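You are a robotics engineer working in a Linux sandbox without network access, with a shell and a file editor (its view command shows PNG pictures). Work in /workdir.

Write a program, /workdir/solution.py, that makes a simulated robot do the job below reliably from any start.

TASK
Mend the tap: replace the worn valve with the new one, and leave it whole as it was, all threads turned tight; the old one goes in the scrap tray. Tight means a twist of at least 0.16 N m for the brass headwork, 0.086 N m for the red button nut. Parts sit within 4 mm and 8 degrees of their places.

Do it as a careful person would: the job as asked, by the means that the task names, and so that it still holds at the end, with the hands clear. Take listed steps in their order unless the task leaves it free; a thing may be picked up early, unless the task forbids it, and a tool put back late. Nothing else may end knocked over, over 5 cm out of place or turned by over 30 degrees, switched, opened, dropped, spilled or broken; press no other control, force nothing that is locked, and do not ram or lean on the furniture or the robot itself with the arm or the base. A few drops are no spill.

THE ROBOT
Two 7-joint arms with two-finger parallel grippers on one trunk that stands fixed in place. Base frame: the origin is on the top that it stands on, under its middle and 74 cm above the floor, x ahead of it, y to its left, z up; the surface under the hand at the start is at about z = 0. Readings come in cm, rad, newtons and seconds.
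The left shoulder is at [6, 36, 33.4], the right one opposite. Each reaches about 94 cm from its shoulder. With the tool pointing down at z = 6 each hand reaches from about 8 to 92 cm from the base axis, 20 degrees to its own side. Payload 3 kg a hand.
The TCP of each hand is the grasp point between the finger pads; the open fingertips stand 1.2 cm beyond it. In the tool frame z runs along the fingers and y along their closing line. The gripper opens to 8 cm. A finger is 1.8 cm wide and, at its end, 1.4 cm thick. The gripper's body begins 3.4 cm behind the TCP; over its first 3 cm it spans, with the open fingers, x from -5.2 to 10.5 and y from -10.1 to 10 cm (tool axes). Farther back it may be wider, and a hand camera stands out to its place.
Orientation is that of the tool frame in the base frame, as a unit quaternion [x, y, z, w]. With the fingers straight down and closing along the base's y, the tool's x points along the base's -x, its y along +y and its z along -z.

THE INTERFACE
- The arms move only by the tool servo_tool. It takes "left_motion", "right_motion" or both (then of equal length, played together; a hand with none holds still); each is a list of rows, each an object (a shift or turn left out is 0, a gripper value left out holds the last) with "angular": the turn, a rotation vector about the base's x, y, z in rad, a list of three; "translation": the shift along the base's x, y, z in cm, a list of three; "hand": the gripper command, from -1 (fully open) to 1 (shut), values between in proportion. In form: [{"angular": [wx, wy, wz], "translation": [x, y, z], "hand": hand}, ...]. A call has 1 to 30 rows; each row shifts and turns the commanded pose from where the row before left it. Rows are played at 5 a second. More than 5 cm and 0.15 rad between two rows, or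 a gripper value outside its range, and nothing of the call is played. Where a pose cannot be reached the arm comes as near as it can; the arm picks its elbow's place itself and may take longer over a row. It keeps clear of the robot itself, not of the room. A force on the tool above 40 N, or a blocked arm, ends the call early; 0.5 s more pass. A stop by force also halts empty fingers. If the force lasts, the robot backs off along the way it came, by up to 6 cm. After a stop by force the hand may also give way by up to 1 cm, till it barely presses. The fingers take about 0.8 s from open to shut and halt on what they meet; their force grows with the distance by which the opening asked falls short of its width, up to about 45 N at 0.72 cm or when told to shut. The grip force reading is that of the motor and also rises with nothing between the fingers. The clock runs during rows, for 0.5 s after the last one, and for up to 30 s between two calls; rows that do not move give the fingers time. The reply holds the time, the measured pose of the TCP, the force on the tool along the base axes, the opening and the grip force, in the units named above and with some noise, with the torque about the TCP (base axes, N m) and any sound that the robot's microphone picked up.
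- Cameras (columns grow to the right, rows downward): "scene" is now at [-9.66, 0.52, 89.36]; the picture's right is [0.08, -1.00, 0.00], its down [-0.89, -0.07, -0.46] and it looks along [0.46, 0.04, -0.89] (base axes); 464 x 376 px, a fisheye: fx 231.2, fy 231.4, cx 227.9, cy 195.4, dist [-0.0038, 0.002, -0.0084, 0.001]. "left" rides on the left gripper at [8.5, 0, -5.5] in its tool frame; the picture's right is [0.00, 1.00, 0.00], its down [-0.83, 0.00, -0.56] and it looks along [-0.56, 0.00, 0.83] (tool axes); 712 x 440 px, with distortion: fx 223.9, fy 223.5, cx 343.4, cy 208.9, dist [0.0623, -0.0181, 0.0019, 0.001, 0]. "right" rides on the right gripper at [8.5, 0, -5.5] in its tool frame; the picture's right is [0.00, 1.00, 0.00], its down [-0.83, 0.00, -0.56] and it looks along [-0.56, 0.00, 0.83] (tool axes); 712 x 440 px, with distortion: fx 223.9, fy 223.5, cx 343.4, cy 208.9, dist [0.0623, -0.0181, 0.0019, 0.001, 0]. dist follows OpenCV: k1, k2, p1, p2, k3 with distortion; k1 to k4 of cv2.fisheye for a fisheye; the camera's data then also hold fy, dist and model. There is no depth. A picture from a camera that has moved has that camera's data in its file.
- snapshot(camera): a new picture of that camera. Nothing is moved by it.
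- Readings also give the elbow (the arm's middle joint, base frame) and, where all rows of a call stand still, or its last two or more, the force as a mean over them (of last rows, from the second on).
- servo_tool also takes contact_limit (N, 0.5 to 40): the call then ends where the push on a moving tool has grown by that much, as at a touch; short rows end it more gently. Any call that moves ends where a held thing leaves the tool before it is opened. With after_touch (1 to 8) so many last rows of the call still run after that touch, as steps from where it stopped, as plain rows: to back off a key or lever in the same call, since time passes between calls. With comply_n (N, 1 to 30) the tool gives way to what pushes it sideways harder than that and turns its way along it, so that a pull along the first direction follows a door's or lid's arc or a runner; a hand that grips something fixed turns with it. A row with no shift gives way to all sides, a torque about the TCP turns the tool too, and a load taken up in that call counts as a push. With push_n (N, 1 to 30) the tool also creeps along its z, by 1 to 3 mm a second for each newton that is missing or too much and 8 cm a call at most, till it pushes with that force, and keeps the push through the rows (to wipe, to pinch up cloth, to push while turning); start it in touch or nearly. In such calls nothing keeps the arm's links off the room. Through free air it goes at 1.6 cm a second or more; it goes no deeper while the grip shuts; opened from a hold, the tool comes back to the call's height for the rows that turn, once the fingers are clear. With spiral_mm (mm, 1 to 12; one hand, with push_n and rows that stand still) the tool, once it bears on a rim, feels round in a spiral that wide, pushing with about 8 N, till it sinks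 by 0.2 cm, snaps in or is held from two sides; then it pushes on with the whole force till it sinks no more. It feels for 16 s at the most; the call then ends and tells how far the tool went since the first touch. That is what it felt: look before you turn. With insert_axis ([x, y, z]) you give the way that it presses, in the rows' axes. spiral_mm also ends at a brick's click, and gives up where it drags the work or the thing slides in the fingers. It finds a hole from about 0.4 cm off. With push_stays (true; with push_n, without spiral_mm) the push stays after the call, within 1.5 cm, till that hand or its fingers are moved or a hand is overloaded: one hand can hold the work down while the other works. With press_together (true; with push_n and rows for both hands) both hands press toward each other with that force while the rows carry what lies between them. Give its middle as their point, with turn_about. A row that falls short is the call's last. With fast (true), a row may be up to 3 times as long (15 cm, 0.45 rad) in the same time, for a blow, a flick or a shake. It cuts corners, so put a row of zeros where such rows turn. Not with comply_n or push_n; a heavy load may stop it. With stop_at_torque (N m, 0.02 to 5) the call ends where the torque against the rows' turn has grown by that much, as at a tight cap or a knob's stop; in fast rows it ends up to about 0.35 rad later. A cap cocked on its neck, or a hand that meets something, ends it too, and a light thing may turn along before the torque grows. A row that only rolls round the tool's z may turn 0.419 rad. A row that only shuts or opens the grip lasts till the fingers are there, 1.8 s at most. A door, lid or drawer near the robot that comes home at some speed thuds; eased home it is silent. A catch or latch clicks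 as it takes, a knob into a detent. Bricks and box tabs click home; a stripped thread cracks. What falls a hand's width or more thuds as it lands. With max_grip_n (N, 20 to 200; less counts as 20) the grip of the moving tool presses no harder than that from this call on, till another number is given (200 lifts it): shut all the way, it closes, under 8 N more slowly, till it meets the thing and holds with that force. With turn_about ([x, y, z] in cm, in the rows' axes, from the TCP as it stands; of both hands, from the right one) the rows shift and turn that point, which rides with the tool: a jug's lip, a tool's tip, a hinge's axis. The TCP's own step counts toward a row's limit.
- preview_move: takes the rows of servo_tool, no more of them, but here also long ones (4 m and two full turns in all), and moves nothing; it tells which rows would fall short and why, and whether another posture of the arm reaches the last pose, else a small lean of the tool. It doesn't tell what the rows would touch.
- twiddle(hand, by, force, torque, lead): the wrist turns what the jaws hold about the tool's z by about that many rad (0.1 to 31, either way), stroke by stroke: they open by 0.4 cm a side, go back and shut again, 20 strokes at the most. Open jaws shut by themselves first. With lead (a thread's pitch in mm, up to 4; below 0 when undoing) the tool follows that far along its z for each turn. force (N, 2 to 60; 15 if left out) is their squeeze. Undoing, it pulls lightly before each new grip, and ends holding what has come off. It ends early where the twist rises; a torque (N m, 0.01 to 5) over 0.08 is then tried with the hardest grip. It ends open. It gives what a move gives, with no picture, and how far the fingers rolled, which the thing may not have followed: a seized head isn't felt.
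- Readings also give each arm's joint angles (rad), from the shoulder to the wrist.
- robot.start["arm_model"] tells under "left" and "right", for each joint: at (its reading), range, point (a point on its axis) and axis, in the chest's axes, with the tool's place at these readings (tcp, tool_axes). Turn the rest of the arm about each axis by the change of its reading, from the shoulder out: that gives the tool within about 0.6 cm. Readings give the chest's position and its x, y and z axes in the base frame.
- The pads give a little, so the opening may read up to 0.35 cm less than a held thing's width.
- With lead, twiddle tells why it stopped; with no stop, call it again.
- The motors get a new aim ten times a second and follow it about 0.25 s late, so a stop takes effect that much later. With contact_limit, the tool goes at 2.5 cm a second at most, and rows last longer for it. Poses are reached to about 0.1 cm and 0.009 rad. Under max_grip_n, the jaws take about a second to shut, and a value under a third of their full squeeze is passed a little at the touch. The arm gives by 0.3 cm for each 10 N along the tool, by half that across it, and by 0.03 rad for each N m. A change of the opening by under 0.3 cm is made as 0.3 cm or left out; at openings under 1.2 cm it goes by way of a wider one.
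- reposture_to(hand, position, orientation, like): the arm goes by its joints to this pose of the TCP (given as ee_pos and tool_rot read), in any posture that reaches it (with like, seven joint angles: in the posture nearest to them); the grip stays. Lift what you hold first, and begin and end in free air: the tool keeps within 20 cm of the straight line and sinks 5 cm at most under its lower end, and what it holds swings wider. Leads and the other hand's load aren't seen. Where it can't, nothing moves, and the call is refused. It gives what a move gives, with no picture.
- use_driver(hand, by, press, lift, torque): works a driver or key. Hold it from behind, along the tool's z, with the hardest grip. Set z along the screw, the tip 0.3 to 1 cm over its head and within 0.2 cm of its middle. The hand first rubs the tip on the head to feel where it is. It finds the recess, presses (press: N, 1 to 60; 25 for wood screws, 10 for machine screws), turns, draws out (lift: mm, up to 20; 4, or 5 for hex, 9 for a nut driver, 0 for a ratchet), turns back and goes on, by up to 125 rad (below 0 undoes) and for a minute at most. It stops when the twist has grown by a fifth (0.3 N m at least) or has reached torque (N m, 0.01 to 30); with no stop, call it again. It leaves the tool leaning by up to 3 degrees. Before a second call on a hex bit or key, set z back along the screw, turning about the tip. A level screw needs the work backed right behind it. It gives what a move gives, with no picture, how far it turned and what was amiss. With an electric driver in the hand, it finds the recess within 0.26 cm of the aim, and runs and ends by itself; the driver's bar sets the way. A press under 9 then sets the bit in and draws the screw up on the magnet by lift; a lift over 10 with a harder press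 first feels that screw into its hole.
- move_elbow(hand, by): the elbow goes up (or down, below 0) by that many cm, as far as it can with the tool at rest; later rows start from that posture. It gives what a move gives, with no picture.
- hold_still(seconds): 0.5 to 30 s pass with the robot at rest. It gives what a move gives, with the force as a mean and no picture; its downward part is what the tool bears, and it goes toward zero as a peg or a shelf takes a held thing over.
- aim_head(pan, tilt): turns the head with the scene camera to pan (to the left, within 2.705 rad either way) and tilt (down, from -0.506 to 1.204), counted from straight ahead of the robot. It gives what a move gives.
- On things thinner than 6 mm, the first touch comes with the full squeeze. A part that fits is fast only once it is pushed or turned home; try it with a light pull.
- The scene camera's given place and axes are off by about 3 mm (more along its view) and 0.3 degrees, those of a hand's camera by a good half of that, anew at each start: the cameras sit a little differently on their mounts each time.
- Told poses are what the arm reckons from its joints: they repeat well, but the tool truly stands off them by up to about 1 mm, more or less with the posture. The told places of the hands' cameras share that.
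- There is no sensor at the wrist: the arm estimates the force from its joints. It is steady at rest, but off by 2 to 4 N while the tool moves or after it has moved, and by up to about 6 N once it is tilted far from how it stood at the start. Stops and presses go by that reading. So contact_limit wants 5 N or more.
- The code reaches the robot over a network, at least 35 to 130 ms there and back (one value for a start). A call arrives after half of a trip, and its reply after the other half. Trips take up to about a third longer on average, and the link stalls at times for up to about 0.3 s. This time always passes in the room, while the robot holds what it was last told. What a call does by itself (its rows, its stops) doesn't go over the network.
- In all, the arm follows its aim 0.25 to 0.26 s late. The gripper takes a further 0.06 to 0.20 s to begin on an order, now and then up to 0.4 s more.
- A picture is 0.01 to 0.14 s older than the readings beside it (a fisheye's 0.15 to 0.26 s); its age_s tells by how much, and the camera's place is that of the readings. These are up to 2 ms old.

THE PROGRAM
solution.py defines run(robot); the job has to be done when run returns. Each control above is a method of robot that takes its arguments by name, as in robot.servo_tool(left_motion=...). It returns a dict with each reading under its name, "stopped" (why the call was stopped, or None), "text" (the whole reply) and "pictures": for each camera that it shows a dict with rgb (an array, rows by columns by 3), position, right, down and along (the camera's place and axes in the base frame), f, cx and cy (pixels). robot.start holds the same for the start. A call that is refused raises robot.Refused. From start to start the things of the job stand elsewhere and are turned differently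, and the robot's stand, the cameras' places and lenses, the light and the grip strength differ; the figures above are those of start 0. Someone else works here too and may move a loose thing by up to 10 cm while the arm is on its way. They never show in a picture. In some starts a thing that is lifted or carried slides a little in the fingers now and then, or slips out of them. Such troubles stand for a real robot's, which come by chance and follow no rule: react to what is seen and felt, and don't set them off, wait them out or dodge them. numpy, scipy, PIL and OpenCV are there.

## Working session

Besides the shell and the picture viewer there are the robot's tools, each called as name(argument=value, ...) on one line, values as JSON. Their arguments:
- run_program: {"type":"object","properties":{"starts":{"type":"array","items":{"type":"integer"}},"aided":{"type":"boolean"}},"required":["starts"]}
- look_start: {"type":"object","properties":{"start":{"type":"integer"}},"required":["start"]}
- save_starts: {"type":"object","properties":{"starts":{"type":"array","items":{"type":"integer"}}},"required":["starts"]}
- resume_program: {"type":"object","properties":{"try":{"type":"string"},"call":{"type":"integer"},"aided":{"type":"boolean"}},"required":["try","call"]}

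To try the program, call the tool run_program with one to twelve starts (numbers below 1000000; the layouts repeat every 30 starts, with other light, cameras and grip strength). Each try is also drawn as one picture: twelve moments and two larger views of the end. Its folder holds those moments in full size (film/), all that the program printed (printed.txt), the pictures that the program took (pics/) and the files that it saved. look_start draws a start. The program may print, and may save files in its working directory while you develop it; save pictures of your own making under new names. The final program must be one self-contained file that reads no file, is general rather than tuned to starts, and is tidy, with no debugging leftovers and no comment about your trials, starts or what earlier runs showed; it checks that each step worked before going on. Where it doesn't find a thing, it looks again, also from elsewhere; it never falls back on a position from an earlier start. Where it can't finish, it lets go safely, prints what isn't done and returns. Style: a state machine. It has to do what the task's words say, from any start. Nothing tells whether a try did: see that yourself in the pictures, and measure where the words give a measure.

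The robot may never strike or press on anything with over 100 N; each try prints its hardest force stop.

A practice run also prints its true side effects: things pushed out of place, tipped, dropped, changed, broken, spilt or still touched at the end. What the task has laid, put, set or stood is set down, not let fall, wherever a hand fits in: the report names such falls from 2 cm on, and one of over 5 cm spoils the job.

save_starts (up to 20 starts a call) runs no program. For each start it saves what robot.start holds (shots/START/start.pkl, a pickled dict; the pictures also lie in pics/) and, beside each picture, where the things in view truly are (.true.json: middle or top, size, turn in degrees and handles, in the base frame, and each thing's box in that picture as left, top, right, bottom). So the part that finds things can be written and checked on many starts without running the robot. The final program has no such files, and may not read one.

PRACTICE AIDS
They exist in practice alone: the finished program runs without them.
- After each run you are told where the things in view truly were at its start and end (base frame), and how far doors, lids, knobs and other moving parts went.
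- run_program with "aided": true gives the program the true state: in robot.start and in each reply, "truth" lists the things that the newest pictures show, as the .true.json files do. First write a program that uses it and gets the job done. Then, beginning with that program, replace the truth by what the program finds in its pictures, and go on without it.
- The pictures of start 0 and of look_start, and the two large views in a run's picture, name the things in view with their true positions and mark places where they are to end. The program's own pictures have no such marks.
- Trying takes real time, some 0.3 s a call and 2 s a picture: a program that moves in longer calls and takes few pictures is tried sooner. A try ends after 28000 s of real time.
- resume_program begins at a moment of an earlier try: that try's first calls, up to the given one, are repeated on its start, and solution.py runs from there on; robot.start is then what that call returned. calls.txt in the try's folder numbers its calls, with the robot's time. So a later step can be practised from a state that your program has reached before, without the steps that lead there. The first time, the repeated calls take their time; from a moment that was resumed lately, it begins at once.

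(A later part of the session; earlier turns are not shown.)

```bash
cd /workdir; cat dev/s/e_job.py
```

```text
# --------------------------------------------------------------------------------------------------
# The job: a state machine. Each state is a method that returns the next state, or raises Trouble.
# --------------------------------------------------------------------------------------------------

STATIONS = [Pose(np.array([24.0, 0, 38]), 0.0), Pose(np.array([40.0, -20, 36]), 0.0), Pose(np.array([32.0, 20, 36]), 0.6)]
SPARE_STATIONS = [Pose(np.array([46.0, 0, 34]), 0.0), Pose(np.array([42.0, -8, 34]), 2.6), Pose(np.array([38.0, 16, 34]), 3.2)]
REST = np.array([36.0, -10, 28])
OVER_TAP = 18.5
LIGHT, FULL = 22, 200
NUT_TWIST = 0.086
PATIENCE = 30


class Job:
    def __init__(self, robot):
        self.robot, self.arm, self.room = robot, Arm(robot, 'right'), Room()
        self.error = np.zeros(8)        # of the hand camera's told place
        self.surveyed = []              # the pictures from the stations, to compare later ones with
        self.part = NUT                 # the part that is being worked on
        self.hold = None                # how it sits in the hand, while it is carried
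        self.grips = []                 # the measured poses in which the hand has held a part that is fast on the tap
        self.sound = 0                  # how many parts on the tap are known to sit as they should in the end
        self.unseen = []                # loose parts that have to be looked for
        self.in_the_way = None          # a loose part that has to be moved before its neighbour can be gripped
        self.worn_fell = False          # whether the worn valve has fallen and not been laid down since
        self.handle_yaw = None          # of the handle as it was found, from the spout
        self.square_yaw = None          # of the spindle's square once the headwork is tight, from the spout
        self.tap_in_doubt = False       # whether there has been trouble at the tap since it was last sighted
        self.shove = np.zeros(3)        # how far the tap has shifted and turned since the survey
        self.tries = Counter()          # how often each part has been looked for or has given trouble

    def run(self):
        state = self.survey
        while state not in (self.finish, self.give_up):
            try:
                state = state()
            except (Trouble, self.robot.Refused) as trouble:
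                print(f'{self.part.name}: {trouble}')
                self.tries[self.part] += PATIENCE // 4 * ('passed its limit' in str(trouble)) + 2 * isinstance(trouble, OutOfReach)
                state = self.recover if self.room.tray else self.give_up
            self.tries[self.part] += state in (self.find, self.recover)
            if self.tries[self.part] > PATIENCE:
                state = self.give_up
        with suppress(Trouble, self.robot.Refused):
            state()
        self.report()

    def report(self):
        undone = [f'the {part.name} is not fitted' for part in MENDED[self.sound:]]
        if not self.room.in_tray(WORN_VALVE):
            undone.insert(0, 'the worn valve is not in the scrap tray')
        print('Not done: ' + ', '.join(undone) if undone else 'The tap is mended and the worn valve is in the scrap tray.')

    def due(self):
        """The part that has to be handled next, or None."""
        if self.in_the_way:
            return self.in_the_way
        if len(self.room.stack) > self.sound:
            return self.room.stack[-1]
        if not self.room.in_tray(WORN_VALVE) or self.worn_fell and self.tries[WORN_VALVE] < PATIENCE / 3:
            return WORN_VALVE
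        return MENDED[self.sound] if self.sound < len(MENDED) else None

    # ---- States ----------------------------------------------------------------------------------

    def survey(self):
        """Put the left hand aside and find the tap from above."""
        left = Arm(self.robot, 'left')
        left.move(left.pose.at(46))
        left.move(Pose(np.array([38.0, 50, 46]), 0.0))
        self.go(self.arm.pose.at(max(self.arm.pose.pos[2], 38)), width=8.0)
        for stations in (STATIONS, SPARE_STATIONS):
            for station in stations:
                self.go(station)
                self.surveyed.append(self.look().picture)
            views = self.survey_views()[-3:]
            button = find_button(views, [35, 5], 35)
            tap = button and locate(views, PLATE, Place(point(button.xy, PLATE_TOP)), 0.8, np.arange(0, TURN, 0.04))
            if tap and tap.score > 0.2:
                self.room.tap = replace(tap, middle=point(button.xy, PLATE_TOP))
                self.room.see_rest(views)
                return self.aim
        raise Trouble('the tap is not to be seen')

    def aim(self):
        """Look at the red button from all round, for the tap's axis and the camera's error; then find the rest."""
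        room = self.room
        sightings = [(view, find_button([view], room.tap.xy, 2.5)) for view in self.survey_views()]
        for yaw, ahead, z in ((0.0, 5, 21), (1.6, 0, 19.5), (3.15, 5, 21), (3.15, 0, 19.5)):
            with suppress(OutOfReach):
                self.fly(Pose(point(room.tap.xy + ahead * heading(yaw), z), yaw))
            view = self.look()
            sightings.append((view, find_button([view], room.tap.xy, 2.5)))
        if sum(button is not None for _, button in sightings[-4:]) < 3:
            raise Trouble('its red top does not show from near by')
        room.tap.middle[:2], self.error = fit_camera([(view, button) for view, button in sightings if button])
        views = self.survey_views()
        room.see_rest(views)
        if not (room.see_tray(views, [35, 0], 45) or room.see_tray(self.tour(SPARE_STATIONS), [35, 0], 45)):
            raise Trouble('the scrap tray is not to be seen')
        near = (room.board or room.tap).xy
        middle, _ = patch(views, BRASS, point(near, 1.2), 10 if room.board else 30, 1.8)
        room.loose[NEW_VALVE] = Place(point(middle, 2.5), score=1.0)
        return self.choose

    def choose(self):
        """Decide which part is next. Large parts are looked for first, as a small one can be mistaken for a piece of them."""
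        self.ease(0.55)
        if self.tap_in_doubt:
            return self.resight
        part = max(self.unseen, key=lambda part: part.shape.span) if self.unseen else self.due()
        if part is None:
            return self.finish
        self.part = part
        return self.take if part in self.room.stack else self.find

    def resight(self):
        """See by its foot plate whether the tap has been shoved."""
        room, self.tap_in_doubt = self.room, False
        then, now = (locate(views, PLATE, room.tap, 6.0, room.tap.yaw + np.linspace(-0.6, 0.6, 41), cell=0.12)
                     for views in (self.survey_views()[:len(STATIONS)], self.tour(STATIONS)))
        change = np.append(now.xy - then.xy, now.yaw - then.yaw) - self.shove
        if now.score > 0.25 and np.any(np.abs(change) > [0.12, 0.12, 0.03]):
            room.tap = Place(room.tap.middle + point(change, 0), room.tap.yaw + change[2])
            self.shove += change
            self.grips.clear()
        return self.choose

    def take(self):
        """Put the fingers round the top part on the tap, and grip it unless it has to be unscrewed."""
        room, arm, part = self.room, self.arm, self.part
        yaw = self.near_yaw(arm.pose.yaw, room.tap.xy)
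        if part is HANDLE:
            handle = self.see_on_tap()
            if self.handle_yaw is None:
                self.handle_yaw = handle.yaw - room.tap.yaw
            yaw = self.near_yaw(handle.yaw + QUARTER / 2, room.tap.xy, QUARTER)
        elif part.turns:
            yaw = arm.yaw_range(room.tap.xy)[0]
        foot = self.reach_round(yaw)
        if part.turns:
            return lambda: self.unscrew(foot)
        self.grip(part.width)
        self.come_off(foot)
        return self.set_down

    def unscrew(self, foot):
        """Undo the part stroke by stroke till it comes away."""
        arm, part = self.arm, self.part
        low, high = arm.yaw_range(self.room.tap.xy)
        left = TURN * part.turns * np.clip((part.mouth - foot) / (part.mouth - part.seat), 0, 1)
        for count in range(2 * math.ceil(TURN * part.turns / (high - low))):
            self.stroke(low, high, FULL, rise=part.pitch * np.clip(left, 0, high - low) / TURN, ease=0.0 if count else 0.6)
            left -= high - low
            level = arm.measured[2]
            if left < 2.0 and self.comes_away():
                self.come_off(part.mouth + arm.measured[2] - level)
                return self.set_down
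            arm.open(part.opening)
        raise Trouble('it does not come off its thread')

    def set_down(self):
        """Stand the held part, as upright as can be, on a free spot; the worn valve goes in the scrap tray."""
        room, arm, part, hold = self.room, self.arm, self.part, self.hold
        self.ease(1.5)
        if part is WORN_VALVE:
            self.hover(self.first_in_reach(self.set_down_poses()))
            if not room.see_tray([self.look()], room.tray.xy, 18):
                raise Trouble('the scrap tray does not show')
        pose = self.first_in_reach(self.set_down_poses())
        clear = room.lowest(pose, hold.width)
        self.fly(pose.at(max(pose.pos[2] + hold.doubt + 1.5, clear + 0.5)))
        if not self.touch(max(pose.pos[2] - 0.8, clear - 0.2)) and clear < pose.pos[2] - 0.5:
            raise Trouble('there is nothing to stand it on')
        self.check_hold()
        room.loose[part] = replace(hold.place(pose), score=float(not hold.doubt))
        self.let_go(min(hold.width + 1.6, 8.0))
        self.worn_fell, self.in_the_way = self.worn_fell and part is not WORN_VALVE, None
        if part is WORN_VALVE or hold.doubt or hold.place(pose).tilt > 0.1:
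            self.unseen.append(part)
        return self.choose

    def find(self):
        """See where and how the part lies: where it was last known to be, or else wherever it has got to."""
        room, part = self.room, self.part
        last = room.loose.pop(part, None)
        place = self.examine(last.xy) if last else None
        if place is None:
            print(f'{part.name}: looking for it')
            place = self.search(last.xy if last else room.tap.xy)
            self.unseen += room.neighbours(place.xy, 9) if place.score else []
        room.loose[part] = place
        self.unseen = [other for other in self.unseen if other is not part]
        if self.unseen or place.score and part is not self.due():
            return self.choose
        return self.pick if place.score and not room.failures(place.xy) else self.fetch

    def pick(self):
        """Grip the part where it lies. A round one is gripped a second time, crosswise, which centres it."""
        room, arm, part = self.room, self.arm, self.part
        place = room.loose[part]
        room.failed.append(place.xy)
        width = part.width if place.tilt == 0 else part.side_grip[1]
        opening = part.opening if place.tilt == 0 else min(width + 1.8, 8.0)
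        poses, crowd = self.pick_poses(place, opening), room.neighbours(place.xy, 8, without=part)
        if crowd and not poses and not self.in_the_way:
            self.in_the_way = crowd[0]
            return self.choose
        pose = self.first_in_reach(poses)
        self.fly(pose, opening)
        self.grip(width)
        crosswise = self.crosswise(pose, opening) if place.tilt == 0 else None
        if crosswise and arm.reaches([crosswise]):
            arm.open(opening)
            self.turn(crosswise.yaw)
            self.grip(width)
        if part is HANDLE and place.tilt == 0:
            place = replace(place, yaw=arm.pose.yaw + QUARTER / 2)
        self.hold = Hold.of(part, replace(place, middle=place.middle + point(arm.pose.pos - pose.pos, 0)), arm.pose, width)
        self.take_up()
        return self.fit if part not in (WORN_VALVE, self.in_the_way) and place.tilt == pose.lean == 0 else self.set_down

    def fetch(self):
        """Grip the part anyhow, to bring it into the open: it lies askew, or where it cannot be taken properly."""
        room, arm, part = self.room, self.arm, self.part
        room.failed.append(room.loose[part].xy)
        opening = min(max(2 * part.shape.radius, part.shape.height) + 2.2, 8.0)
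        pose = self.first_in_reach(self.fetch_poses(opening))
        self.fly(pose, opening)
        arm.move(self.round_loose(pose.yaw, pose.lean).at(pose.pos[2]), step=0.3, contact_limit=7)
        arm.adopt()
        arm.shut(LIGHT)
        self.go(pose, step=0.5)
        if arm.width < 0.3:
            raise Trouble('it is not between the fingers')
        standing = Place(pose.pos + [0, 0, part.shape.height / 2 - finger_depth(pose.lean)])
        self.hold = Hold.of(part, standing, pose, 0.55, doubt=3.0)
        self.take_up()
        self.hold.width = arm.width
        return self.set_down

    def fit(self):
        """Lower the held part onto the tap by feel. The headwork's turn in the fingers is seen first,
        as it settles how the handle will stand."""
        room, part = self.room, self.part
        if part is HEADWORK:
            held = self.hold.place(self.arm.pose)
            seen = locate([self.look()], part.shape, held, 0.2, held.yaw + np.linspace(-0.4, 0.4, 9), cell=0.05)
            self.hold.spin += seen.yaw - held.yaw
        pose = self.first_in_reach(self.fit_poses())
        turns = (0.0, TURN / 12, -TURN / 12) if part is HANDLE else (0.0, 0.0)
        if not any(self.goes_home(replace(pose, yaw=pose.yaw + turn)) for turn in turns):
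            raise Trouble('it does not go home')
        if part.turns:
            return self.screw
        room.stack.append(part)
        self.let_go(part.opening)
        return self.check

    def screw(self):
        """Start the thread under a light push, and run the part down to a little short of its seat."""
        room, arm, part = self.room, self.arm, self.part
        low, high = arm.yaw_range(room.tap.xy)
        left = TURN * part.turns - (arm.pose.yaw - low) - 0.7
        self.turn(low, push_n=4)
        arm.shut(part.squeeze)
        if self.comes_away():
            raise Trouble('its thread does not take')
        room.stack.append(part)
        self.hold = None
        arm.open(part.opening)
        while left > 0.3:
            angle = min(left, high - low)
            self.stroke(high, high - angle, part.squeeze, rise=-part.pitch * angle / TURN)
            arm.open(part.opening)
            left -= angle
        return self.tighten_nut if part is NUT else self.tighten_headwork

    def tighten_headwork(self):
        """Turn the headwork with the hardest grip till pictures show that it follows no more."""
        room, part, yaws = self.room, self.part, []
        middle = float(np.mean(self.arm.yaw_range(room.tap.xy)))
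        for _ in range(3 * part.turns):
            self.reach_round(middle + 0.8)
            self.stroke(middle + 0.8, middle - 0.8, part.squeeze, ease=1.6)
< truncated lines 288-503 >
...      arm = self.arm
        if self.part is HEADWORK and width == HEADWORK.width:
            self.go(arm.pose.at(arm.pose.pos[2] + 0.2))
            arm.open(HEADWORK.shoulder[1])
            self.touch(arm.pose.pos[2] - 0.7)
        arm.shut(force)
        if not -0.33 < arm.width - width < 0.45:
            raise Trouble('it is not between the fingers')

    def still_held(self):
        return self.arm.width > self.hold.width - 0.33

    def check_hold(self):
        if self.hold and not self.still_held():
            raise Trouble('it has slipped out of the fingers')

    def comes_away(self):
        """Whether the gripped part follows a light pull."""
        arm, before, width = self.arm, self.arm.measured[2], self.arm.width
        arm.move(arm.pose.at(before))
        for _ in range(2):
            arm.move(arm.pose.at(before + 0.7), step=0.1, contact_limit=8)
            if arm.width < width - 0.33:
                raise Trouble('it has slipped out of the fingers')
            if not 0.12 < arm.measured[2] - before < 0.45:
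                break
        return arm.measured[2] - before > 0.35

    def goes_home(self, pose):
        """Lower the held part to a pose on the tap, feeling round for the way in where it meets a rim."""
        arm, part, home = self.arm, self.part, pose.pos[2]
        self.fly(pose.at(home + part.entry - part.mouth + 0.5))
        if self.touch(home - 0.5) and arm.measured[2] > home + 0.3:
            self.check_hold()
            arm.play([{}] * 3, push_n=8, spiral_mm=3, insert_axis=[0, 0, -1])
            arm.adopt()
            self.touch(home - 0.5)
        self.check_hold()
        if arm.measured[2] > home + 0.3:
            self.lift()
            return False
        return True

    def stroke(self, start, end, force, rise=0.0, ease=0.0):
        """With the open fingers round the part on the tap: grip it at one yaw and turn it to another,
        at first slowly by the angle ease."""
        arm = self.arm
        if abs(arm.pose.yaw - start) > 0.01:
            self.turn(start)
        self.settle(replace(arm.pose, pos=point(self.room.tap.xy, arm.pose.pos[2])))
        self.grip(self.part.width, force)
        self.grips.append(Pose(arm.measured, start))
        if ease:
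            self.turn(start + math.copysign(ease, end - start), step=0.1)
        if abs(arm.pose.yaw - end) > 0.01:
            self.turn(end, rise=rise)
        self.grips.append(Pose(arm.measured, end))
        self.centre_tap()

    def take_up(self):
        """Lift the gripped part from where it lay loose."""
        del self.room.loose[self.part]
        self.room.failed.clear()
        self.lift()

    def come_off(self, foot):
        """Lift the gripped part, whose foot is at that level, off the tap, without lifting the tap."""
        arm, part = self.arm, self.part
        hold = Hold.of(part, Place(point(arm.pose.pos, foot + part.shape.height / 2)), arm.pose, part.width)
        self.go(arm.pose.at(arm.pose.pos[2] + 1.5), step=0.5, contact_limit=15)
        self.hold = hold
        self.room.stack.remove(part)
        self.check_hold()

    def feel(self, yaw):
        """The level of the part's foot on the tap, by a touch on its shoulder."""
        room, arm, part = self.room, self.arm, self.part
        height, opening = part.shoulder
        over_foot, above = height + TIP + 0.08, Pose(point(room.tap.xy, OVER_TAP), yaw)
        if arm.pose.pos[2] < OVER_TAP:
            self.go(arm.pose.at(OVER_TAP))
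        self.hover(above, opening)
        met = not arm.move(above.at(part.seat + over_foot + 0.5), step=0.4, contact_limit=7)
        if not (met or self.touch(part.seat + over_foot - 0.6)):
            room.stack.remove(part)
            self.unseen += [*room.neighbours(room.tap.xy, 15), part]
            raise Trouble('it is not on the tap')
        if arm.measured[2] - over_foot > part.entry + 1:
            raise Trouble('something else is on the tap')
        return arm.measured[2] - over_foot

    def reach_round(self, yaw):
        """Put the open fingers round the part on the tap. Tells the level of its foot."""
        arm, part = self.arm, self.part
        foot = self.feel(yaw)
        foot = part.seat if foot < part.seat + 0.06 else foot
        self.go(arm.pose.at(arm.pose.pos[2] + 0.2))
        arm.open(part.opening)
        self.go(arm.pose.at(foot + part.grip), step=0.4, contact_limit=9)
        return foot

    def centre_tap(self):
        """Each grip centres the hand on the tap's axis along its closing line; the pictures are put right to match."""
        closing = np.array([heading(grip.yaw + QUARTER) for grip in self.grips])
        offsets = [line @ (grip.pos[:2] - self.room.tap.xy) for line, grip in zip(closing, self.grips)]
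        shift = np.linalg.lstsq(closing, offsets, rcond=0.2)[0]
        self.room.tap.middle[:2] += shift
        self.error[6:] += shift

    # ---- Choosing poses --------------------------------------------------------------------------

    def crosswise(self, pose, opening):
        """A clear pose at right angles to a straight grip on a round part, or None."""
        low, high = self.arm.yaw_range(pose.pos)
        for turn in (QUARTER, -QUARTER):
            other = replace(pose, yaw=pose.yaw + turn)
            if self.part is not HANDLE and pose.lean == 0 and low < other.yaw < high and all(
                    self.room.lowest(on_way, opening, without=self.part) <= pose.pos[2] for on_way in pose.way_to(other, 5)):
                return other
        return None

    def pick_poses(self, place, opening):
        """Clear poses to grip the part in, the best first. A fallen part is taken with the hand leaning
        against the turn that will stand it up."""
        room, part, shape = self.room, self.part, self.part.shape
        ranked = []
        if place.tilt == 0:
            target = place.middle + [0, 0, part.grip - shape.height / 2]
            yaws = self.yaws(target, place.yaw + QUARTER / 2, QUARTER) if part is HANDLE else self.yaws(target, step=math.pi / 16)
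            choices = [(yaw, lean, 10 * abs(lean)) for yaw, lean in product(yaws, (0.0, -0.2, 0.25, -0.35, 0.4, -0.5, 0.55, -0.65))]
        else:
            target = place.put(np.array([0, 0, part.side_grip[0] - shape.height / 2]))
            step = math.pi if place.tilt < math.pi else QUARTER if part is HANDLE else math.pi / 6
            choices = []
            for yaw, lean in product(self.yaws(target, place.yaw, step), np.arange(-0.9, 0.6, 0.07)):
                forward = place.tilt < math.pi and math.cos(yaw - place.yaw) > 0
                choices.append((yaw, lean, 10 * (lean + 0.9 if forward else 0.55 - lean)))
        for yaw, lean, cost in choices:
            pose = Pose(target, yaw, lean)
            pose = pose.at(max(target[2], place.middle[2] - shape.rest(place.tilt) + finger_depth(lean)))
            margins = [margin for margin in (0.3, 0.0, -0.3) if room.lowest(pose, opening, margin=margin, without=part) <= pose.pos[2]]
            if margins:
                single = place.tilt == 0 and not self.crosswise(pose, opening)
                cramped = max(0.0, lean * math.cos(yaw - self.arm.bearing(target)))
                ranked.append((cost - 4 * margins[0] + single + 3 * cramped + 0.1 * abs(yaw - self.arm.pose.yaw), pose))
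        return [pose for _, pose in sorted(ranked, key=lambda entry: entry[0])]

    def round_loose(self, yaw, lean, back=0.0):
        """The pose, but for its level, with the fingertips either side of the loose part, or so far back from there."""
        return Pose(point(self.room.loose[self.part].xy - (0.6 * lean + math.copysign(back, lean)) * heading(yaw), 0), yaw, lean)

    def fetch_poses(self, opening):
        """Clear poses from which the fingers can slide round the part, with nothing else between them:
        low, straight and near ones first, turned anew at each try."""
        room, part = self.room, self.part
        block, ranked = room.loose_block(part), []
        for yaw, lean, back in product(self.yaws(block.xy), (0.0, -0.25, 0.25, -0.5, 0.5, -0.7, -0.9), (0.0, 0.8, 2.2)):
            pose = self.round_loose(yaw, lean, back)
            level = max(block.top - 3, *(room.lowest(pose, width, margin=0.1, without=part) + 0.05 for width in np.linspace(0, opening, 4)))
            if level < block.top + 0.7:
                ranked.append((level + abs(lean) + back + 0.2 * math.cos(2 * yaw + 2 * len(room.failed)), pose.at(level)))
        return [pose for _, pose in sorted(ranked, key=lambda entry: entry[0])]

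    def set_down_poses(self):
        """Clear poses in which the held part stands on a free spot, those that leave it most upright first.
        The cover rolls over onto its dome unless it is laid down squarely on one of its faces."""
        room, hold, arm = self.room, self.hold, self.arm
        if self.part is WORN_VALVE:
            outward = heading(arm.bearing(room.tray.xy))
            spots, floor = [room.tray.xy + out * outward for out in (1.5, 3.0, -1.5)], TRAY_FLOOR
        else:
            spots, floor = room.free_spots(self.part)[self.tries[self.part] % 12::12][:6], 0.0

        def askew(lean):
            tilt = hold.place(Pose(np.zeros(3), 0.0, lean)).tilt
            topples = self.part is COVER and tilt > 0.7 and all(abs(tilt - face - 0.04) > 0.03 for face in COVER.shape.tilts)
            return tilt + topples

        for lean, spot in product(sorted(np.round(np.arange(-1.5, 0.95, 0.05), 2) + 0.0, key=askew), spots):
            gap = 0.05 if abs(lean) < 0.3 else {COVER: 0.05, HANDLE: 1.8}.get(self.part, 0.6)
            for yaw in self.yaws(spot, arm.pose.yaw, math.pi / 6):
                pose = hold.pose(spot, floor, yaw, lean)
                if room.lowest(pose, min(hold.width + 1.6, 8.0)) <= pose.pos[2] + gap:
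                    yield pose

    def fit_poses(self):
        """Poses in which the held part stands on the tap, turned as it should be."""
        room, arm, part, hold = self.room, self.arm, self.part, self.hold
        high = arm.yaw_range(room.tap.xy)[1]
        if part is HANDLE:
            yaws = [self.near_yaw(room.tap.yaw + self.square_yaw - hold.spin, room.tap.xy, QUARTER)]
        elif part is HEADWORK:
            yaws = [high - 0.2 - (high - 0.2 - room.tap.yaw - self.handle_yaw + hold.spin) % QUARTER]
        else:
            yaws = [high - 0.8] if part.turns else [self.near_yaw(arm.pose.yaw, room.tap.xy), *self.yaws(room.tap.xy)]
        return [hold.pose(room.tap.xy, part.mouth, yaw, 0.0) for yaw in yaws]

    # ---- Looking ---------------------------------------------------------------------------------

    def look(self):
        return View(self.robot.snapshot(camera='right')['pictures']['right'], self.error)

    def survey_views(self):
        return [View(picture, self.error) for picture in self.surveyed]

    def tour(self, stations):
        views = []
        for station in stations:
            self.ease(1.2)
            self.fly(station, 8.0)
            views.append(self.look())
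        return views

    def look_at(self, xy, floor, shy_of=(), away=8.0):
        """A near view of the part at xy; with shy_of, a slanting one from another side than those yaws."""
        middle = point(xy, floor + self.part.shape.height / 2)

        def poses():
            for lean, ahead in [(0.0, 6.0), (0.0, 0.0), (0.4, 6.0), (-0.3, 0.0), (0.6, 8.0), (-0.6, 0.0)][bool(shy_of):]:
                for yaw in self.yaws(xy, self.arm.pose.yaw, math.pi / 8):
                    if all(abs(wrap(yaw - other)) > 1.5 for other in shy_of):
                        pose = Pose(middle - orientation(yaw, lean).apply([ahead, 0, away]), yaw, lean)
                        clear = pose.at(max(pose.pos[2], self.room.lowest(pose, 8.0, LOOSE_TOP) + 0.1))
                        in_sight = floor > BODY_TOP / 2 or self.room.in_sight(xy, clear.pos + pose.rot.apply(CAMERA))
                        if in_sight and clear.pos[2] < pose.pos[2] + 6:
                            yield clear

        self.fly(self.first_in_reach(poses()), 8.0)
        return self.look()

    def see_on_tap(self):
        room, part = self.room, self.part
        view = self.look_at(room.tap.xy, part.seat, away=4.0)
        place = find_part([view], part.shape, room.tap.xy, [part.seat], 0.5, tilts=[0.0])
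        if place.score < 0.25:
            raise Trouble('it does not show on the tap')
        return place

    def examine(self, xy):
        """The part's place if it lies near xy, or None. Unless it plainly stands upright it is seen from three sides."""
        room, views, yaws, place = self.room, [], [], Place(point(xy, 0))
        self.ease(1.2)
        with suppress(OutOfReach):
            while len(views) < 3:
                views.append(self.look_at(place.xy, room.levels(place.xy)[-1], yaws))
                yaws.append(self.arm.pose.yaw)
                if len(views) == 1:
                    place = find_part(views, self.part.shape, xy, room.levels(xy), 3.0)
                if place.score < 0.3 or place.tilt == 0 and place.score > 0.5:
                    break
        if not views:
            return None
        place = find_part(views, self.part.shape, place.xy, room.levels(place.xy), 1.0)
        return place if place.score > 0.36 and room.could_lie_at(place.xy, self.part, views) else None

    def search(self, near):
        """Look over the table for the part: first for what has changed since the survey, then for anything small.
        A change that looks like no posture of the part may be the part lying askew; such a place has no score."""
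        room, part, found, suspects = self.room, self.part, [], []
        for stations, earlier in ((STATIONS, self.survey_views()), (SPARE_STATIONS, None)):
            views = self.tour(stations)
            room.see_tray(views, room.tray.xy, 18)
            spots = [xy for xy in oddities(views, earlier, point(near, 0.6), room.tap_points()) if room.could_lie_at(xy, part, views)]
            strange = [xy for xy in spots if not room.parts_at(xy, part)]
            for xy in strange[:4] + [xy for xy in spots if room.parts_at(xy, part)][:3] if earlier else strange[:8]:
                found += filter(None, [self.examine(xy)])
                if found and found[-1].score > 0.5:
                    break
            if found:
                return max(found, key=lambda place: place.score)
            suspects += strange[:3] if earlier else []
            if not all(map(room.failures, suspects)):
                break
        if not suspects:
            self.tries[part] += PATIENCE // 3
            raise Trouble('it is nowhere to be seen')
        xy, tilt = min(suspects, key=lambda xy: 10 * room.failures(xy) + distance(xy, near)), min(part.shape.tilts, key=part.shape.rest)
        return Place(point(xy, room.levels(xy)[-1] + part.shape.rest(tilt)), 0.0, tilt)


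def run(robot):
    Job(robot).run()
```

```bash
cd /workdir; sed -n 280,400p dev/s/e_job.py
```

```text
    def tighten_headwork(self):
        """Turn the headwork with the hardest grip till pictures show that it follows no more."""
        room, part, yaws = self.room, self.part, []
        middle = float(np.mean(self.arm.yaw_range(room.tap.xy)))
        for _ in range(3 * part.turns):
            self.reach_round(middle + 0.8)
            self.stroke(middle + 0.8, middle - 0.8, part.squeeze, ease=1.6)
            self.let_go(part.opening)
            yaws.append(self.see_on_tap().yaw)
            if len(yaws) > 1 and abs(wrap(yaws[-1] - yaws[-2], TURN / 6)) < 0.05:
                self.square_yaw = yaws[-1] - room.tap.yaw
                return self.check
        raise Trouble('it does not get tight')

    def tighten_nut(self):
        """Turn the nut till the wrist feels more than the twist called for, then firm it up."""
        arm, part = self.arm, self.part
        middle = float(np.mean(arm.yaw_range(self.room.tap.xy)))
        self.reach_round(middle)
        arm.use(self.robot.twiddle, by=2 * TURN, force=part.squeeze, torque=1.5 * NUT_TWIST)
        if 'twist' not in (arm.reading['stopped'] or ''):
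            raise Trouble('it does not get tight')
        arm.open(part.opening)
        self.stroke(middle, middle - 0.8, part.squeeze, ease=0.8)
        self.let_go(part.opening)
        return self.check

    def check(self):
        """Feel whether the part sits at its height."""
        if self.feel(self.arm.pose.yaw) > self.part.seat + 0.17:
            raise Trouble('it sits too high')
        self.sound += 1
        if self.sound == len(MENDED):
            self.unseen.append(WORN_VALVE)
        return self.choose

    def recover(self):
        """Get clear, and take stock. A part that fell over the tap counts as on it till a touch tells otherwise;
        one that fell elsewhere is looked for, and so are those that it may have hit."""
        room, arm, part = self.room, self.arm, self.part
        arm.adopt()
        self.tap_in_doubt |= distance(arm.pose.pos, room.tap.xy) < 10
        if self.hold and self.still_held():
            self.rest()
            return self.set_down
        fell, where = self.hold is not None, point(arm.pose.pos, 0)
        self.hold = self.in_the_way = None
        if fell and distance(where, room.tap.xy) < 4:
            room.stack.append(part)
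        elif fell:
            self.unseen += [*room.neighbours(where, 15), part]
            room.loose[part] = Place(where)
        self.worn_fell |= fell and part is WORN_VALVE
        self.let_go(max(arm.width, part.opening))
        self.rest()
        return self.choose

    def give_up(self):
        """Put down what is held, if need be right where the hand is, and get clear."""
        if not self.room.tray:
            return
        if self.hold and self.still_held():
            try:
                self.lift()
                self.set_down()
            except Trouble:
                self.touch(TIP + 0.2)
        self.let_go(max(self.arm.width, self.part.opening))
        self.finish()

    def finish(self):
        self.fly(STATIONS[1], 8.0)

    # ---- Moving ----------------------------------------------------------------------------------

    def go(self, pose, **options):
        if not self.arm.move(pose, **options):
            raise Trouble(self.arm.reading['stopped'])

    def turn(self, yaw, **options):
        if not self.arm.roll(yaw, **options):
            raise Trouble(self.arm.reading['stopped'])

    def settle(self, pose):
        """In free air: bring the hand to the pose as it is measured, not just as it was told."""
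        if distance(self.arm.measured, self.arm.pose.pos) > 0.13:
            self.arm.adopt()
        if distance(self.arm.pose.pos, pose.pos) > 0.03:
            self.go(pose)

    def near_yaw(self, yaw, xy, period=0.01):
        """The yaw in the wrist's range that is nearest to the hand's own, and the same as yaw after a period."""
        low, high = self.arm.yaw_range(xy)
        middle = np.clip(self.arm.pose.yaw, low + 0.3 + period / 2, high - 0.3 - period / 2)
        return float(middle + wrap(yaw - middle, period))

    def yaws(self, xy, first=0.0, step=math.pi / 12):
        """The yaws in the wrist's range that are whole steps from the first, the easiest to go to first."""
        low, high = self.arm.yaw_range(xy)
        easiest = np.clip(self.arm.pose.yaw, low + 1, high - 1)
        return sorted(np.arange(low + (first - low) % step, high, step), key=lambda yaw: abs(yaw - easiest))

    def flight_level(self, pose):
        """The level at which the hand and its load can get over the pose from where they are."""
        start = self.arm.pose
        floor = TUB_TOP if distance(start.pos, pose.pos) > 10 else LOOSE_TOP
        return 0.7 + max(self.room.lowest(on_way, 8.0, floor, margin=1.2, hold=self.hold)
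                         for on_way in [start, *start.way_to(pose, 14)])

    def in_reach(self, pose):
        start = self.arm.pose
        if not self.room.clear_of_wall(start, pose):
            return False
        level = max(self.flight_level(pose), pose.pos[2])
        over = start.at(max(level, start.pos[2]))
        return self.arm.reaches([over, *over.way_to(pose.at(level), 4), pose.at(pose.pos[2] - 0.3)])

    def first_in_reach(self, poses):
        """The first of the poses that the hand can get to from where it is, or else from rest.
        Of a long row of poses only a sample is tried."""
```

```bash
cd /workdir; sed -n 400,510p dev/s/e_job.py
```

```text
        Of a long row of poses only a sample is tried."""
        from_here, from_rest = tee(poses)
        for pose in filter(self.in_reach, islice(from_here, 40)):
            return pose
        self.rest()
        for pose in filter(self.in_reach, chain(islice(from_rest, 200), islice(from_rest, 0, None, 7))):
            return pose
        raise OutOfReach

    def hover(self, pose, opening=None):
        """Rise, and fly till the hand is over the pose."""
        arm = self.arm
        if distance(arm.pose.pos, pose.pos) + abs(arm.pose.yaw - pose.yaw) + abs(arm.pose.lean - pose.lean) > 0.6:
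            if not self.room.clear_of_wall(arm.pose, pose):
                self.rest()
            level = self.flight_level(pose)
            if arm.pose.pos[2] < level:
                self.go(arm.pose.at(level))
            if abs(pose.yaw - arm.pose.yaw) > 1.2 and arm.pose.lean == 0 and distance(arm.pose.pos, self.room.tap.xy) < 6:
                self.turn(float(np.clip(pose.yaw, *arm.yaw_range(arm.pose.pos))))
            self.go(pose.at(max(level, pose.pos[2])), width=opening)
        else:
            self.go(pose.at(max(arm.pose.pos[2], pose.pos[2])))
        self.settle(arm.pose)
        if opening is not None and abs(arm.width - opening) > 0.3:
            arm.open(opening)
        self.check_hold()

    def fly(self, pose, opening=None):
        """Go to a pose from above. Where anything may be in the way, the hand sinks slowly and stops at a touch."""
        arm = self.arm
        self.hover(pose, opening)
        safe = max(pose.pos[2], self.room.lowest(pose, arm.width, LOOSE_TOP, hold=self.hold))
        if arm.pose.pos[2] > safe + 0.05:
            self.go(pose.at(safe))
        if arm.pose.pos[2] > pose.pos[2] + 0.05:
            self.go(pose, step=0.5, contact_limit=9)

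    def touch(self, z):
        """Lower the hand to z or till it meets something. Tells whether it met something."""
        pose = self.arm.pose
        return z < pose.pos[2] - 0.02 and not self.arm.move(pose.at(z), step=0.15, contact_limit=6)

    def lift(self):
        self.go(self.arm.pose.at(self.arm.pose.pos[2] + 1.5), step=0.5)
        self.check_hold()

    def let_go(self, opening):
        arm, self.hold = self.arm, None
        arm.move(arm.pose.at(arm.pose.pos[2] + 0.03))
        arm.open(opening)
        clear = self.room.lowest(arm.pose, opening, LOOSE_TOP) + 0.3
        if clear > arm.pose.pos[2]:
            self.go(arm.pose.at(clear), step=2.0)

    def ease(self, slack):
        """Rest the arm where the hand leans, the elbow has drifted aside or the wrist has folded over."""
        arm = self.arm
        if arm.pose.lean or abs(arm.joints[2]) > slack or abs(arm.joints[4]) > 1.5:
            self.rest()

    def rest(self):
        """Draw the hand up and back, and put the arm in its easy posture."""
        arm = self.arm
        back = np.array([np.clip(arm.pose.pos[0], 24, REST[0]), *REST[1:]]) if arm.pose.lean else REST
        while arm.pose.pos[2] < (level := self.flight_level(replace(arm.pose, pos=back))):
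            self.climb(level + 0.1)
        if arm.joints[1] > 0.2 and 0.4 < abs(arm.joints[2]) < QUARTER:
            arm.use(self.robot.move_elbow, by=30)
        with suppress(OutOfReach):
            self.go(replace(arm.pose, pos=back))
        yaw, bearing = self.near_yaw(arm.pose.yaw, REST), arm.bearing(REST)
        for _ in range(8):
            with suppress(self.robot.Refused):
                arm.use(self.robot.reposture_to, position=REST.tolist(), orientation=orientation(yaw).as_quat().tolist(),
                        like=[bearing, -0.2, 0.0, 2.5, 0.0, 0.8, bearing - yaw])
                break
        self.check_hold()
        if distance(arm.pose.pos, back) > 15:
            raise OutOfReach

    def climb(self, level):
        """Rise to a level: straight up, or first a little aside where the robot itself is in the way."""
        room, arm, start = self.room, self.arm, self.arm.pose

        def ways():
            yield [start.at(level)]
            for far, turn, side in product((3, 6), (0, -0.7, 0.7), np.arange(0, -TURN, -TURN / 8)):
                aside = Pose(start.pos + point(far * heading(side), 0), start.yaw + turn, start.lean)
                low = max(start.pos[2], *(room.lowest(pose, arm.width, hold=self.hold) for pose in start.way_to(aside, 5)))
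                if aside.pos[0] <= start.pos[0] or room.clear_of_wall(start, aside):
                    yield [start.at(low), aside.at(low), aside.at(max(low, level))]

        way = next(filter(arm.reaches, ways()), None)
        if way is None:
            raise OutOfReach
        for pose in way:
            self.go(pose)

    # ---- Holding and feeling ---------------------------------------------------------------------

    def grip(self, width, force=LIGHT):
        """Shut the fingers on the part. The headwork's gland is so low that they first go down onto its shoulder."""
        arm = self.arm
        if self.part is HEADWORK and width == HEADWORK.width:
            self.go(arm.pose.at(arm.pose.pos[2] + 0.2))
            arm.open(HEADWORK.shoulder[1])
            self.touch(arm.pose.pos[2] - 0.7)
        arm.shut(force)
        if not -0.33 < arm.width - width < 0.45:
            raise Trouble('it is not between the fingers')
```

```bash
cd /workdir; cat dev/s/a_arm.py; cat dev/s/z_dev.py
```

```text
"""Mends the tap with the right hand: strips it, puts the worn valve in the scrap tray, and builds
it up again round the new valve. Lengths are in cm, angles in rad, all in the base frame."""

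import math
from collections import Counter
from contextlib import suppress
from dataclasses import dataclass, replace
from itertools import chain, islice, product, tee

import cv2
import numpy as np
from scipy.ndimage import map_coordinates
from scipy.optimize import least_squares, minimize
from scipy.spatial.transform import Rotation

TURN = 2 * math.pi
QUARTER = math.pi / 2


class Trouble(Exception):
    """A step did not work out."""


class OutOfReach(Trouble):
    """The hand cannot get to a pose."""

    def __str__(self):
        return 'the hand cannot get there'


def wrap(angle, period=TURN):
    return (angle + period / 2) % period - period / 2


def heading(yaw):
    return np.array([math.cos(yaw), math.sin(yaw)])


def point(xy, z):
    return np.array([xy[0], xy[1], z], float)


def distance(one, other):
    """The distance between two places, seen from above."""
    return math.hypot(one[0] - other[0], one[1] - other[1])


# --------------------------------------------------------------------------------------------------
# The arm
# --------------------------------------------------------------------------------------------------

SHOULDER = {'left': np.array([6.0, 36.0]), 'right': np.array([6.0, -36.0])}
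FINGERS_DOWN = Rotation.from_quat([0, 1, 0, 0])
TIP = 1.2
CAMERA = np.array([8.5, 0, -5.5])


def orientation(yaw, lean=0.0):
    return Rotation.from_euler('yz', [-lean, yaw]) * FINGERS_DOWN


def hand_value(opening):
    return float(np.clip(1 - opening / 4, -1, 1))


@dataclass
class Pose:
    """The TCP, the hand's yaw (the camera trails along it) and its lean (below 0: the camera goes up)."""
    pos: np.ndarray
    yaw: float
    lean: float = 0.0

    @property
    def rot(self):
        return orientation(self.yaw, self.lean)

    def at(self, z):
        return replace(self, pos=point(self.pos, z))

    def way_to(self, other, count):
        return [Pose(self.pos + share * (other.pos - self.pos), self.yaw + share * (other.yaw - self.yaw),
                     self.lean + share * (other.lean - self.lean)) for share in np.arange(1, count + 1) / count]


class Arm:
    """Moves one hand, and keeps track of the pose that it was last told."""

    def __init__(self, robot, side):
        self.robot, self.side, self.reading = robot, side, robot.start
        self.adopt()

    @property
    def measured(self):
        return np.array(self.reading[self.side + '_ee_pos'], float)

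    @property
    def width(self):
        return float(self.reading[self.side + '_grip_width'])

    @property
    def joints(self):
        return np.array(self.reading[self.side + '_joint angles'], float)

    @property
    def measured_rot(self):
        return Rotation.from_quat(self.reading[self.side + '_tool_rot'])

    def bearing(self, xy):
        away = xy[:2] - SHOULDER[self.side]
        return math.atan2(away[1], away[0])

    def yaw_range(self, xy):
        """The yaws that the right wrist can take with the hand over xy."""
        return self.bearing(xy) - 1.75, self.bearing(xy) + 3.25

    def adopt(self):
        """Take the measured pose as the one that was told."""
        self.rot = self.measured_rot
        _, closing, along = self.rot.as_matrix().T
        rough = self.bearing(self.measured) + self.joints[6] * (1 if self.side == 'left' else -1)
        yaw = rough + wrap(math.atan2(-closing[0], closing[1]) - rough)
        lean = math.atan2(along[:2] @ heading(yaw), -along[2])
        self.pose = Pose(self.measured, yaw, lean if abs(lean) > 0.04 else 0.0)

    def play(self, rows, **options):
        self.reading = self.robot.servo_tool(**{self.side + '_motion': rows}, **options)
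        if self.reading['stopped']:
            self.adopt()
        return not self.reading['stopped']

    def follow(self, aim, count, rolling=False, width=None, **options):
        """Play evenly spaced rows to a pose, each rounded so that the rounding does not add up."""
        start, start_rot, way = self.pose, self.rot, self.pose.way_to(aim, count)
        if count > 30:
            return self.follow(way[29], 30, rolling, width, **options) and self.follow(aim, count - 30, rolling, **options)
        rows, at, rot = [], start.pos, start_rot
        askew = (start_rot * start.rot.inv()).as_rotvec()
        for pose, share in zip(way, np.linspace(1, 0, count + 1)[1:]):
            if rolling:
                wanted = start_rot * Rotation.from_euler('z', start.yaw - pose.yaw)
            else:
                wanted = Rotation.from_rotvec(share * askew) * pose.rot
            shift, turn = np.round(pose.pos - at, 2), np.round((wanted * rot.inv()).as_rotvec(), 3)
            rows.append({'translation': shift.tolist(), 'angular': turn.tolist()})
            at, rot = at + shift, Rotation.from_rotvec(turn) * rot
        if width is not None:
            rows[0]['hand'] = hand_value(width)
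        if not self.play(rows, **options):
            if 'contact_limit' in options:
                self.pose, self.rot = start.at(self.measured[2]), start_rot
            return False
        self.pose, self.rot = replace(aim, pos=point(at, self.measured[2]) if 'push_n' in options else at), rot
        if np.linalg.norm(self.measured - self.pose.pos) > 1.0 or (self.measured_rot * rot.inv()).magnitude() > 0.1:
            self.adopt()
            raise OutOfReach
        return True

    def move(self, aim, step=3.5, **options):
        """Go straight to a pose. Tells whether nothing stopped the hand."""
        turn = math.hypot(aim.yaw - self.pose.yaw, aim.lean - self.pose.lean) + (self.pose.rot * self.rot.inv()).magnitude()
        count = max(1, math.ceil(np.linalg.norm(aim.pos - self.pose.pos) / step), math.ceil(turn / 0.135))
        return self.follow(aim, count, **options)

    def roll(self, yaw, rise=0.0, step=0.4, **options):
        """Turn the upright hand about its own axis. Tells whether nothing stopped it."""
        count = max(1, math.ceil(abs(yaw - self.pose.yaw) / step))
        return self.follow(Pose(self.pose.pos + [0, 0, rise], yaw), count, rolling=True, **options)

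    def open(self, width):
        self.play([{'hand': hand_value(width)}])

    def shut(self, force):
        self.play([{'hand': 1.0}], max_grip_n=force)

    def use(self, control, **arguments):
        """Call one of the robot's own routines, and go on from where it leaves the hand."""
        self.reading = control(hand=self.side, **arguments)
        self.adopt()

    def reaches(self, poses):
        """Whether the hand can go through these poses one after the other."""
        rows = [{'translation': (after.pos - before.pos).tolist(), 'angular': (after.rot * before.rot.inv()).as_rotvec().tolist()}
                for before, after in zip([self.pose, *poses], poses)]
        return 'every row is in reach' in self.robot.preview_move(**{self.side + '_motion': rows})['text']


# ---- development harness ----
import pickle, time, traceback
LOG = open('log.txt', 'w')
def log(*a):
    print(*a, file=LOG); LOG.flush()
def r2(v, n=2): return np.round(np.asarray(v, float), n).tolist()
TRUE = {NUT: 'red button nut', HANDLE: 'cross handle', COLLAR: 'black spindle collar', COVER: 'bell cover', HEADWORK: 'brass headwork', NEW_VALVE: 'new valve', WORN_VALVE: 'worn valve'}

class Spy:
    def __init__(s, robot):
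        s.r = robot; s.start = robot.start; s.Refused = robot.Refused; s.T = {}; s.n = 0; s.t = 0; s.job = None; s.state = ''; s.previews = 0
        s.note(robot.start)
    def note(s, rep):
        for t in rep.get('truth', []) or []: s.T[t['name']] = dict(t, seen=s.n)
        s.t = rep.get('t', s.t)
    def snapshot(s, camera):
        rep = s.r.snapshot(camera=camera); s.n += 1; s.note(rep)
        pic = dict(rep['pictures'][camera]); ok, pic['rgb'] = cv2.imencode('.png', pic['rgb'])
        pickle.dump(dict(pic=pic, truth=rep.get('truth'), known=dict(s.T), error=s.job.error.copy(), tap=s.job.room.tap and (s.job.room.tap.middle.copy(), s.job.room.tap.yaw)), open('%03d_%s.pk' % (s.n, s.state), 'wb'))
        return rep
    def preview_move(s, **k):
        s.previews += 1; return s.r.preview_move(**k)
    def __getattr__(s, name):
        f = getattr(s.r, name)
        def call(**k):
            rep = f(**k); s.note(rep)
            rows = k.get('right_motion'); opts = {a: b for a, b in k.items() if 'motion' not in a}
            if 'left_motion' not in k:
                log('      . %6.1f' % rep['t'], name[:5], len(rows or []), [r['hand'] for r in rows or [] if 'hand' in r] or '', opts or '', r2(rep['right_ee_pos']), 'F', rep['right_wrist_force'], 'T', rep['right_ft_torque'][2], 'w', rep['right_grip_width'], 'q', r2(rep['right_joint angles'], 1), (rep['stopped'] or '')[:90], *[l for l in rep['text'].split('\n') if l.startswith(('fingers', 'strokes', 'sound', 'heard', 'the right tool'))])
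            return rep
        return call

def truth(spy, part):
    t = spy.T.get(TRUE[part])
    return '-' if not t else '%s yaw %s tilt %s%s' % (t['centre'], t['yaw'], t.get('tilt'), '' if t['seen'] == spy.n else ' (old)')
def show(p): return p and '%s yaw %d tilt %d score %.2f' % (r2(p.middle), math.degrees(p.yaw), math.degrees(p.tilt), p.score)

def spied(name, after=None):
    plain = getattr(Job, name)
    def state(self, *a, **k):
        spy = self.robot
        if after is None:
            spy.state = name + '_' + self.part.name.split()[-1]
            if name != 'choose': log('%6.1f' % spy.t, name.upper(), self.part.name, 'previews', spy.previews, 'cpu %.0f' % time.process_time())
        try: out = plain(self, *a, **k)
        except (Trouble, spy.Refused) as e:
            log('   TROUBLE in', name, ':', str(e)[:200]); raise
        if after: log('  ', name, after(self, out, *a))
        return out
    setattr(Job, name, state)
for _n in ('survey', 'aim', 'choose', 'resight', 'take', 'unscrew', 'set_down', 'find', 'pick', 'fetch', 'fit', 'screw', 'tighten_headwork', 'tighten_nut', 'check', 'recover', 'give_up', 'finish'): spied(_n)
spied('examine', lambda s, out, xy: '%s -> %s | true %s' % (r2(xy, 1), show(out), truth(s.robot, s.part)))
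spied('see_on_tap', lambda s, out: '%s | true %s' % (show(out), truth(s.robot, s.part)))
spied('feel', lambda s, out, yaw: 'foot-seat %s' % (out and round(out - s.part.seat, 2)))
spied('first_in_reach', lambda s, p, poses: '%s yaw %.2f lean %.2f' % (r2(p.pos), p.yaw, p.lean))
_centre = Job.centre_tap
def centre(s):
    _centre(s); log('      centre', r2(s.room.tap.xy), r2(s.error[6:]))
Job.centre_tap = centre
_screw = Job.screw
def screw(s):
    s.look(); log('   contact', truth(s.robot, s.part), 'wanted', round(math.degrees(s.room.tap.yaw + s.handle_yaw)), 'axis', r2(s.room.tap.xy)); return _screw(s)
Job.screw = screw
_locate = locate
def locate(views, shape, guess, reach, *a, **k):
    out = _locate(views, shape, guess, reach, *a, **k)
    if shape is HEADWORK.shape: log('   in hand', show(out), 'expected', round(math.degrees(guess.yaw)))
    elif shape is not BUTTON: log('      locate', [n for n in ('PLATE', 'TRAY', 'BOARD', 'TUB', 'LEAFLET') if globals()[n] is shape][0], show(out))
    return out
_find_part = find_part
def find_part(views, *a, **k):
    out = _find_part(views, *a, **k); log('      find_part', len(views), show(out)); return out

def run(robot):
    spy = Spy(robot); job = spy.job = Job(spy)
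    try: job.run()
    except Exception:
        log(traceback.format_exc()); print(traceback.format_exc()[-900:])
    log('END', spy.t, 'troubles', {p.name: n for p, n in job.tries.items()})
```

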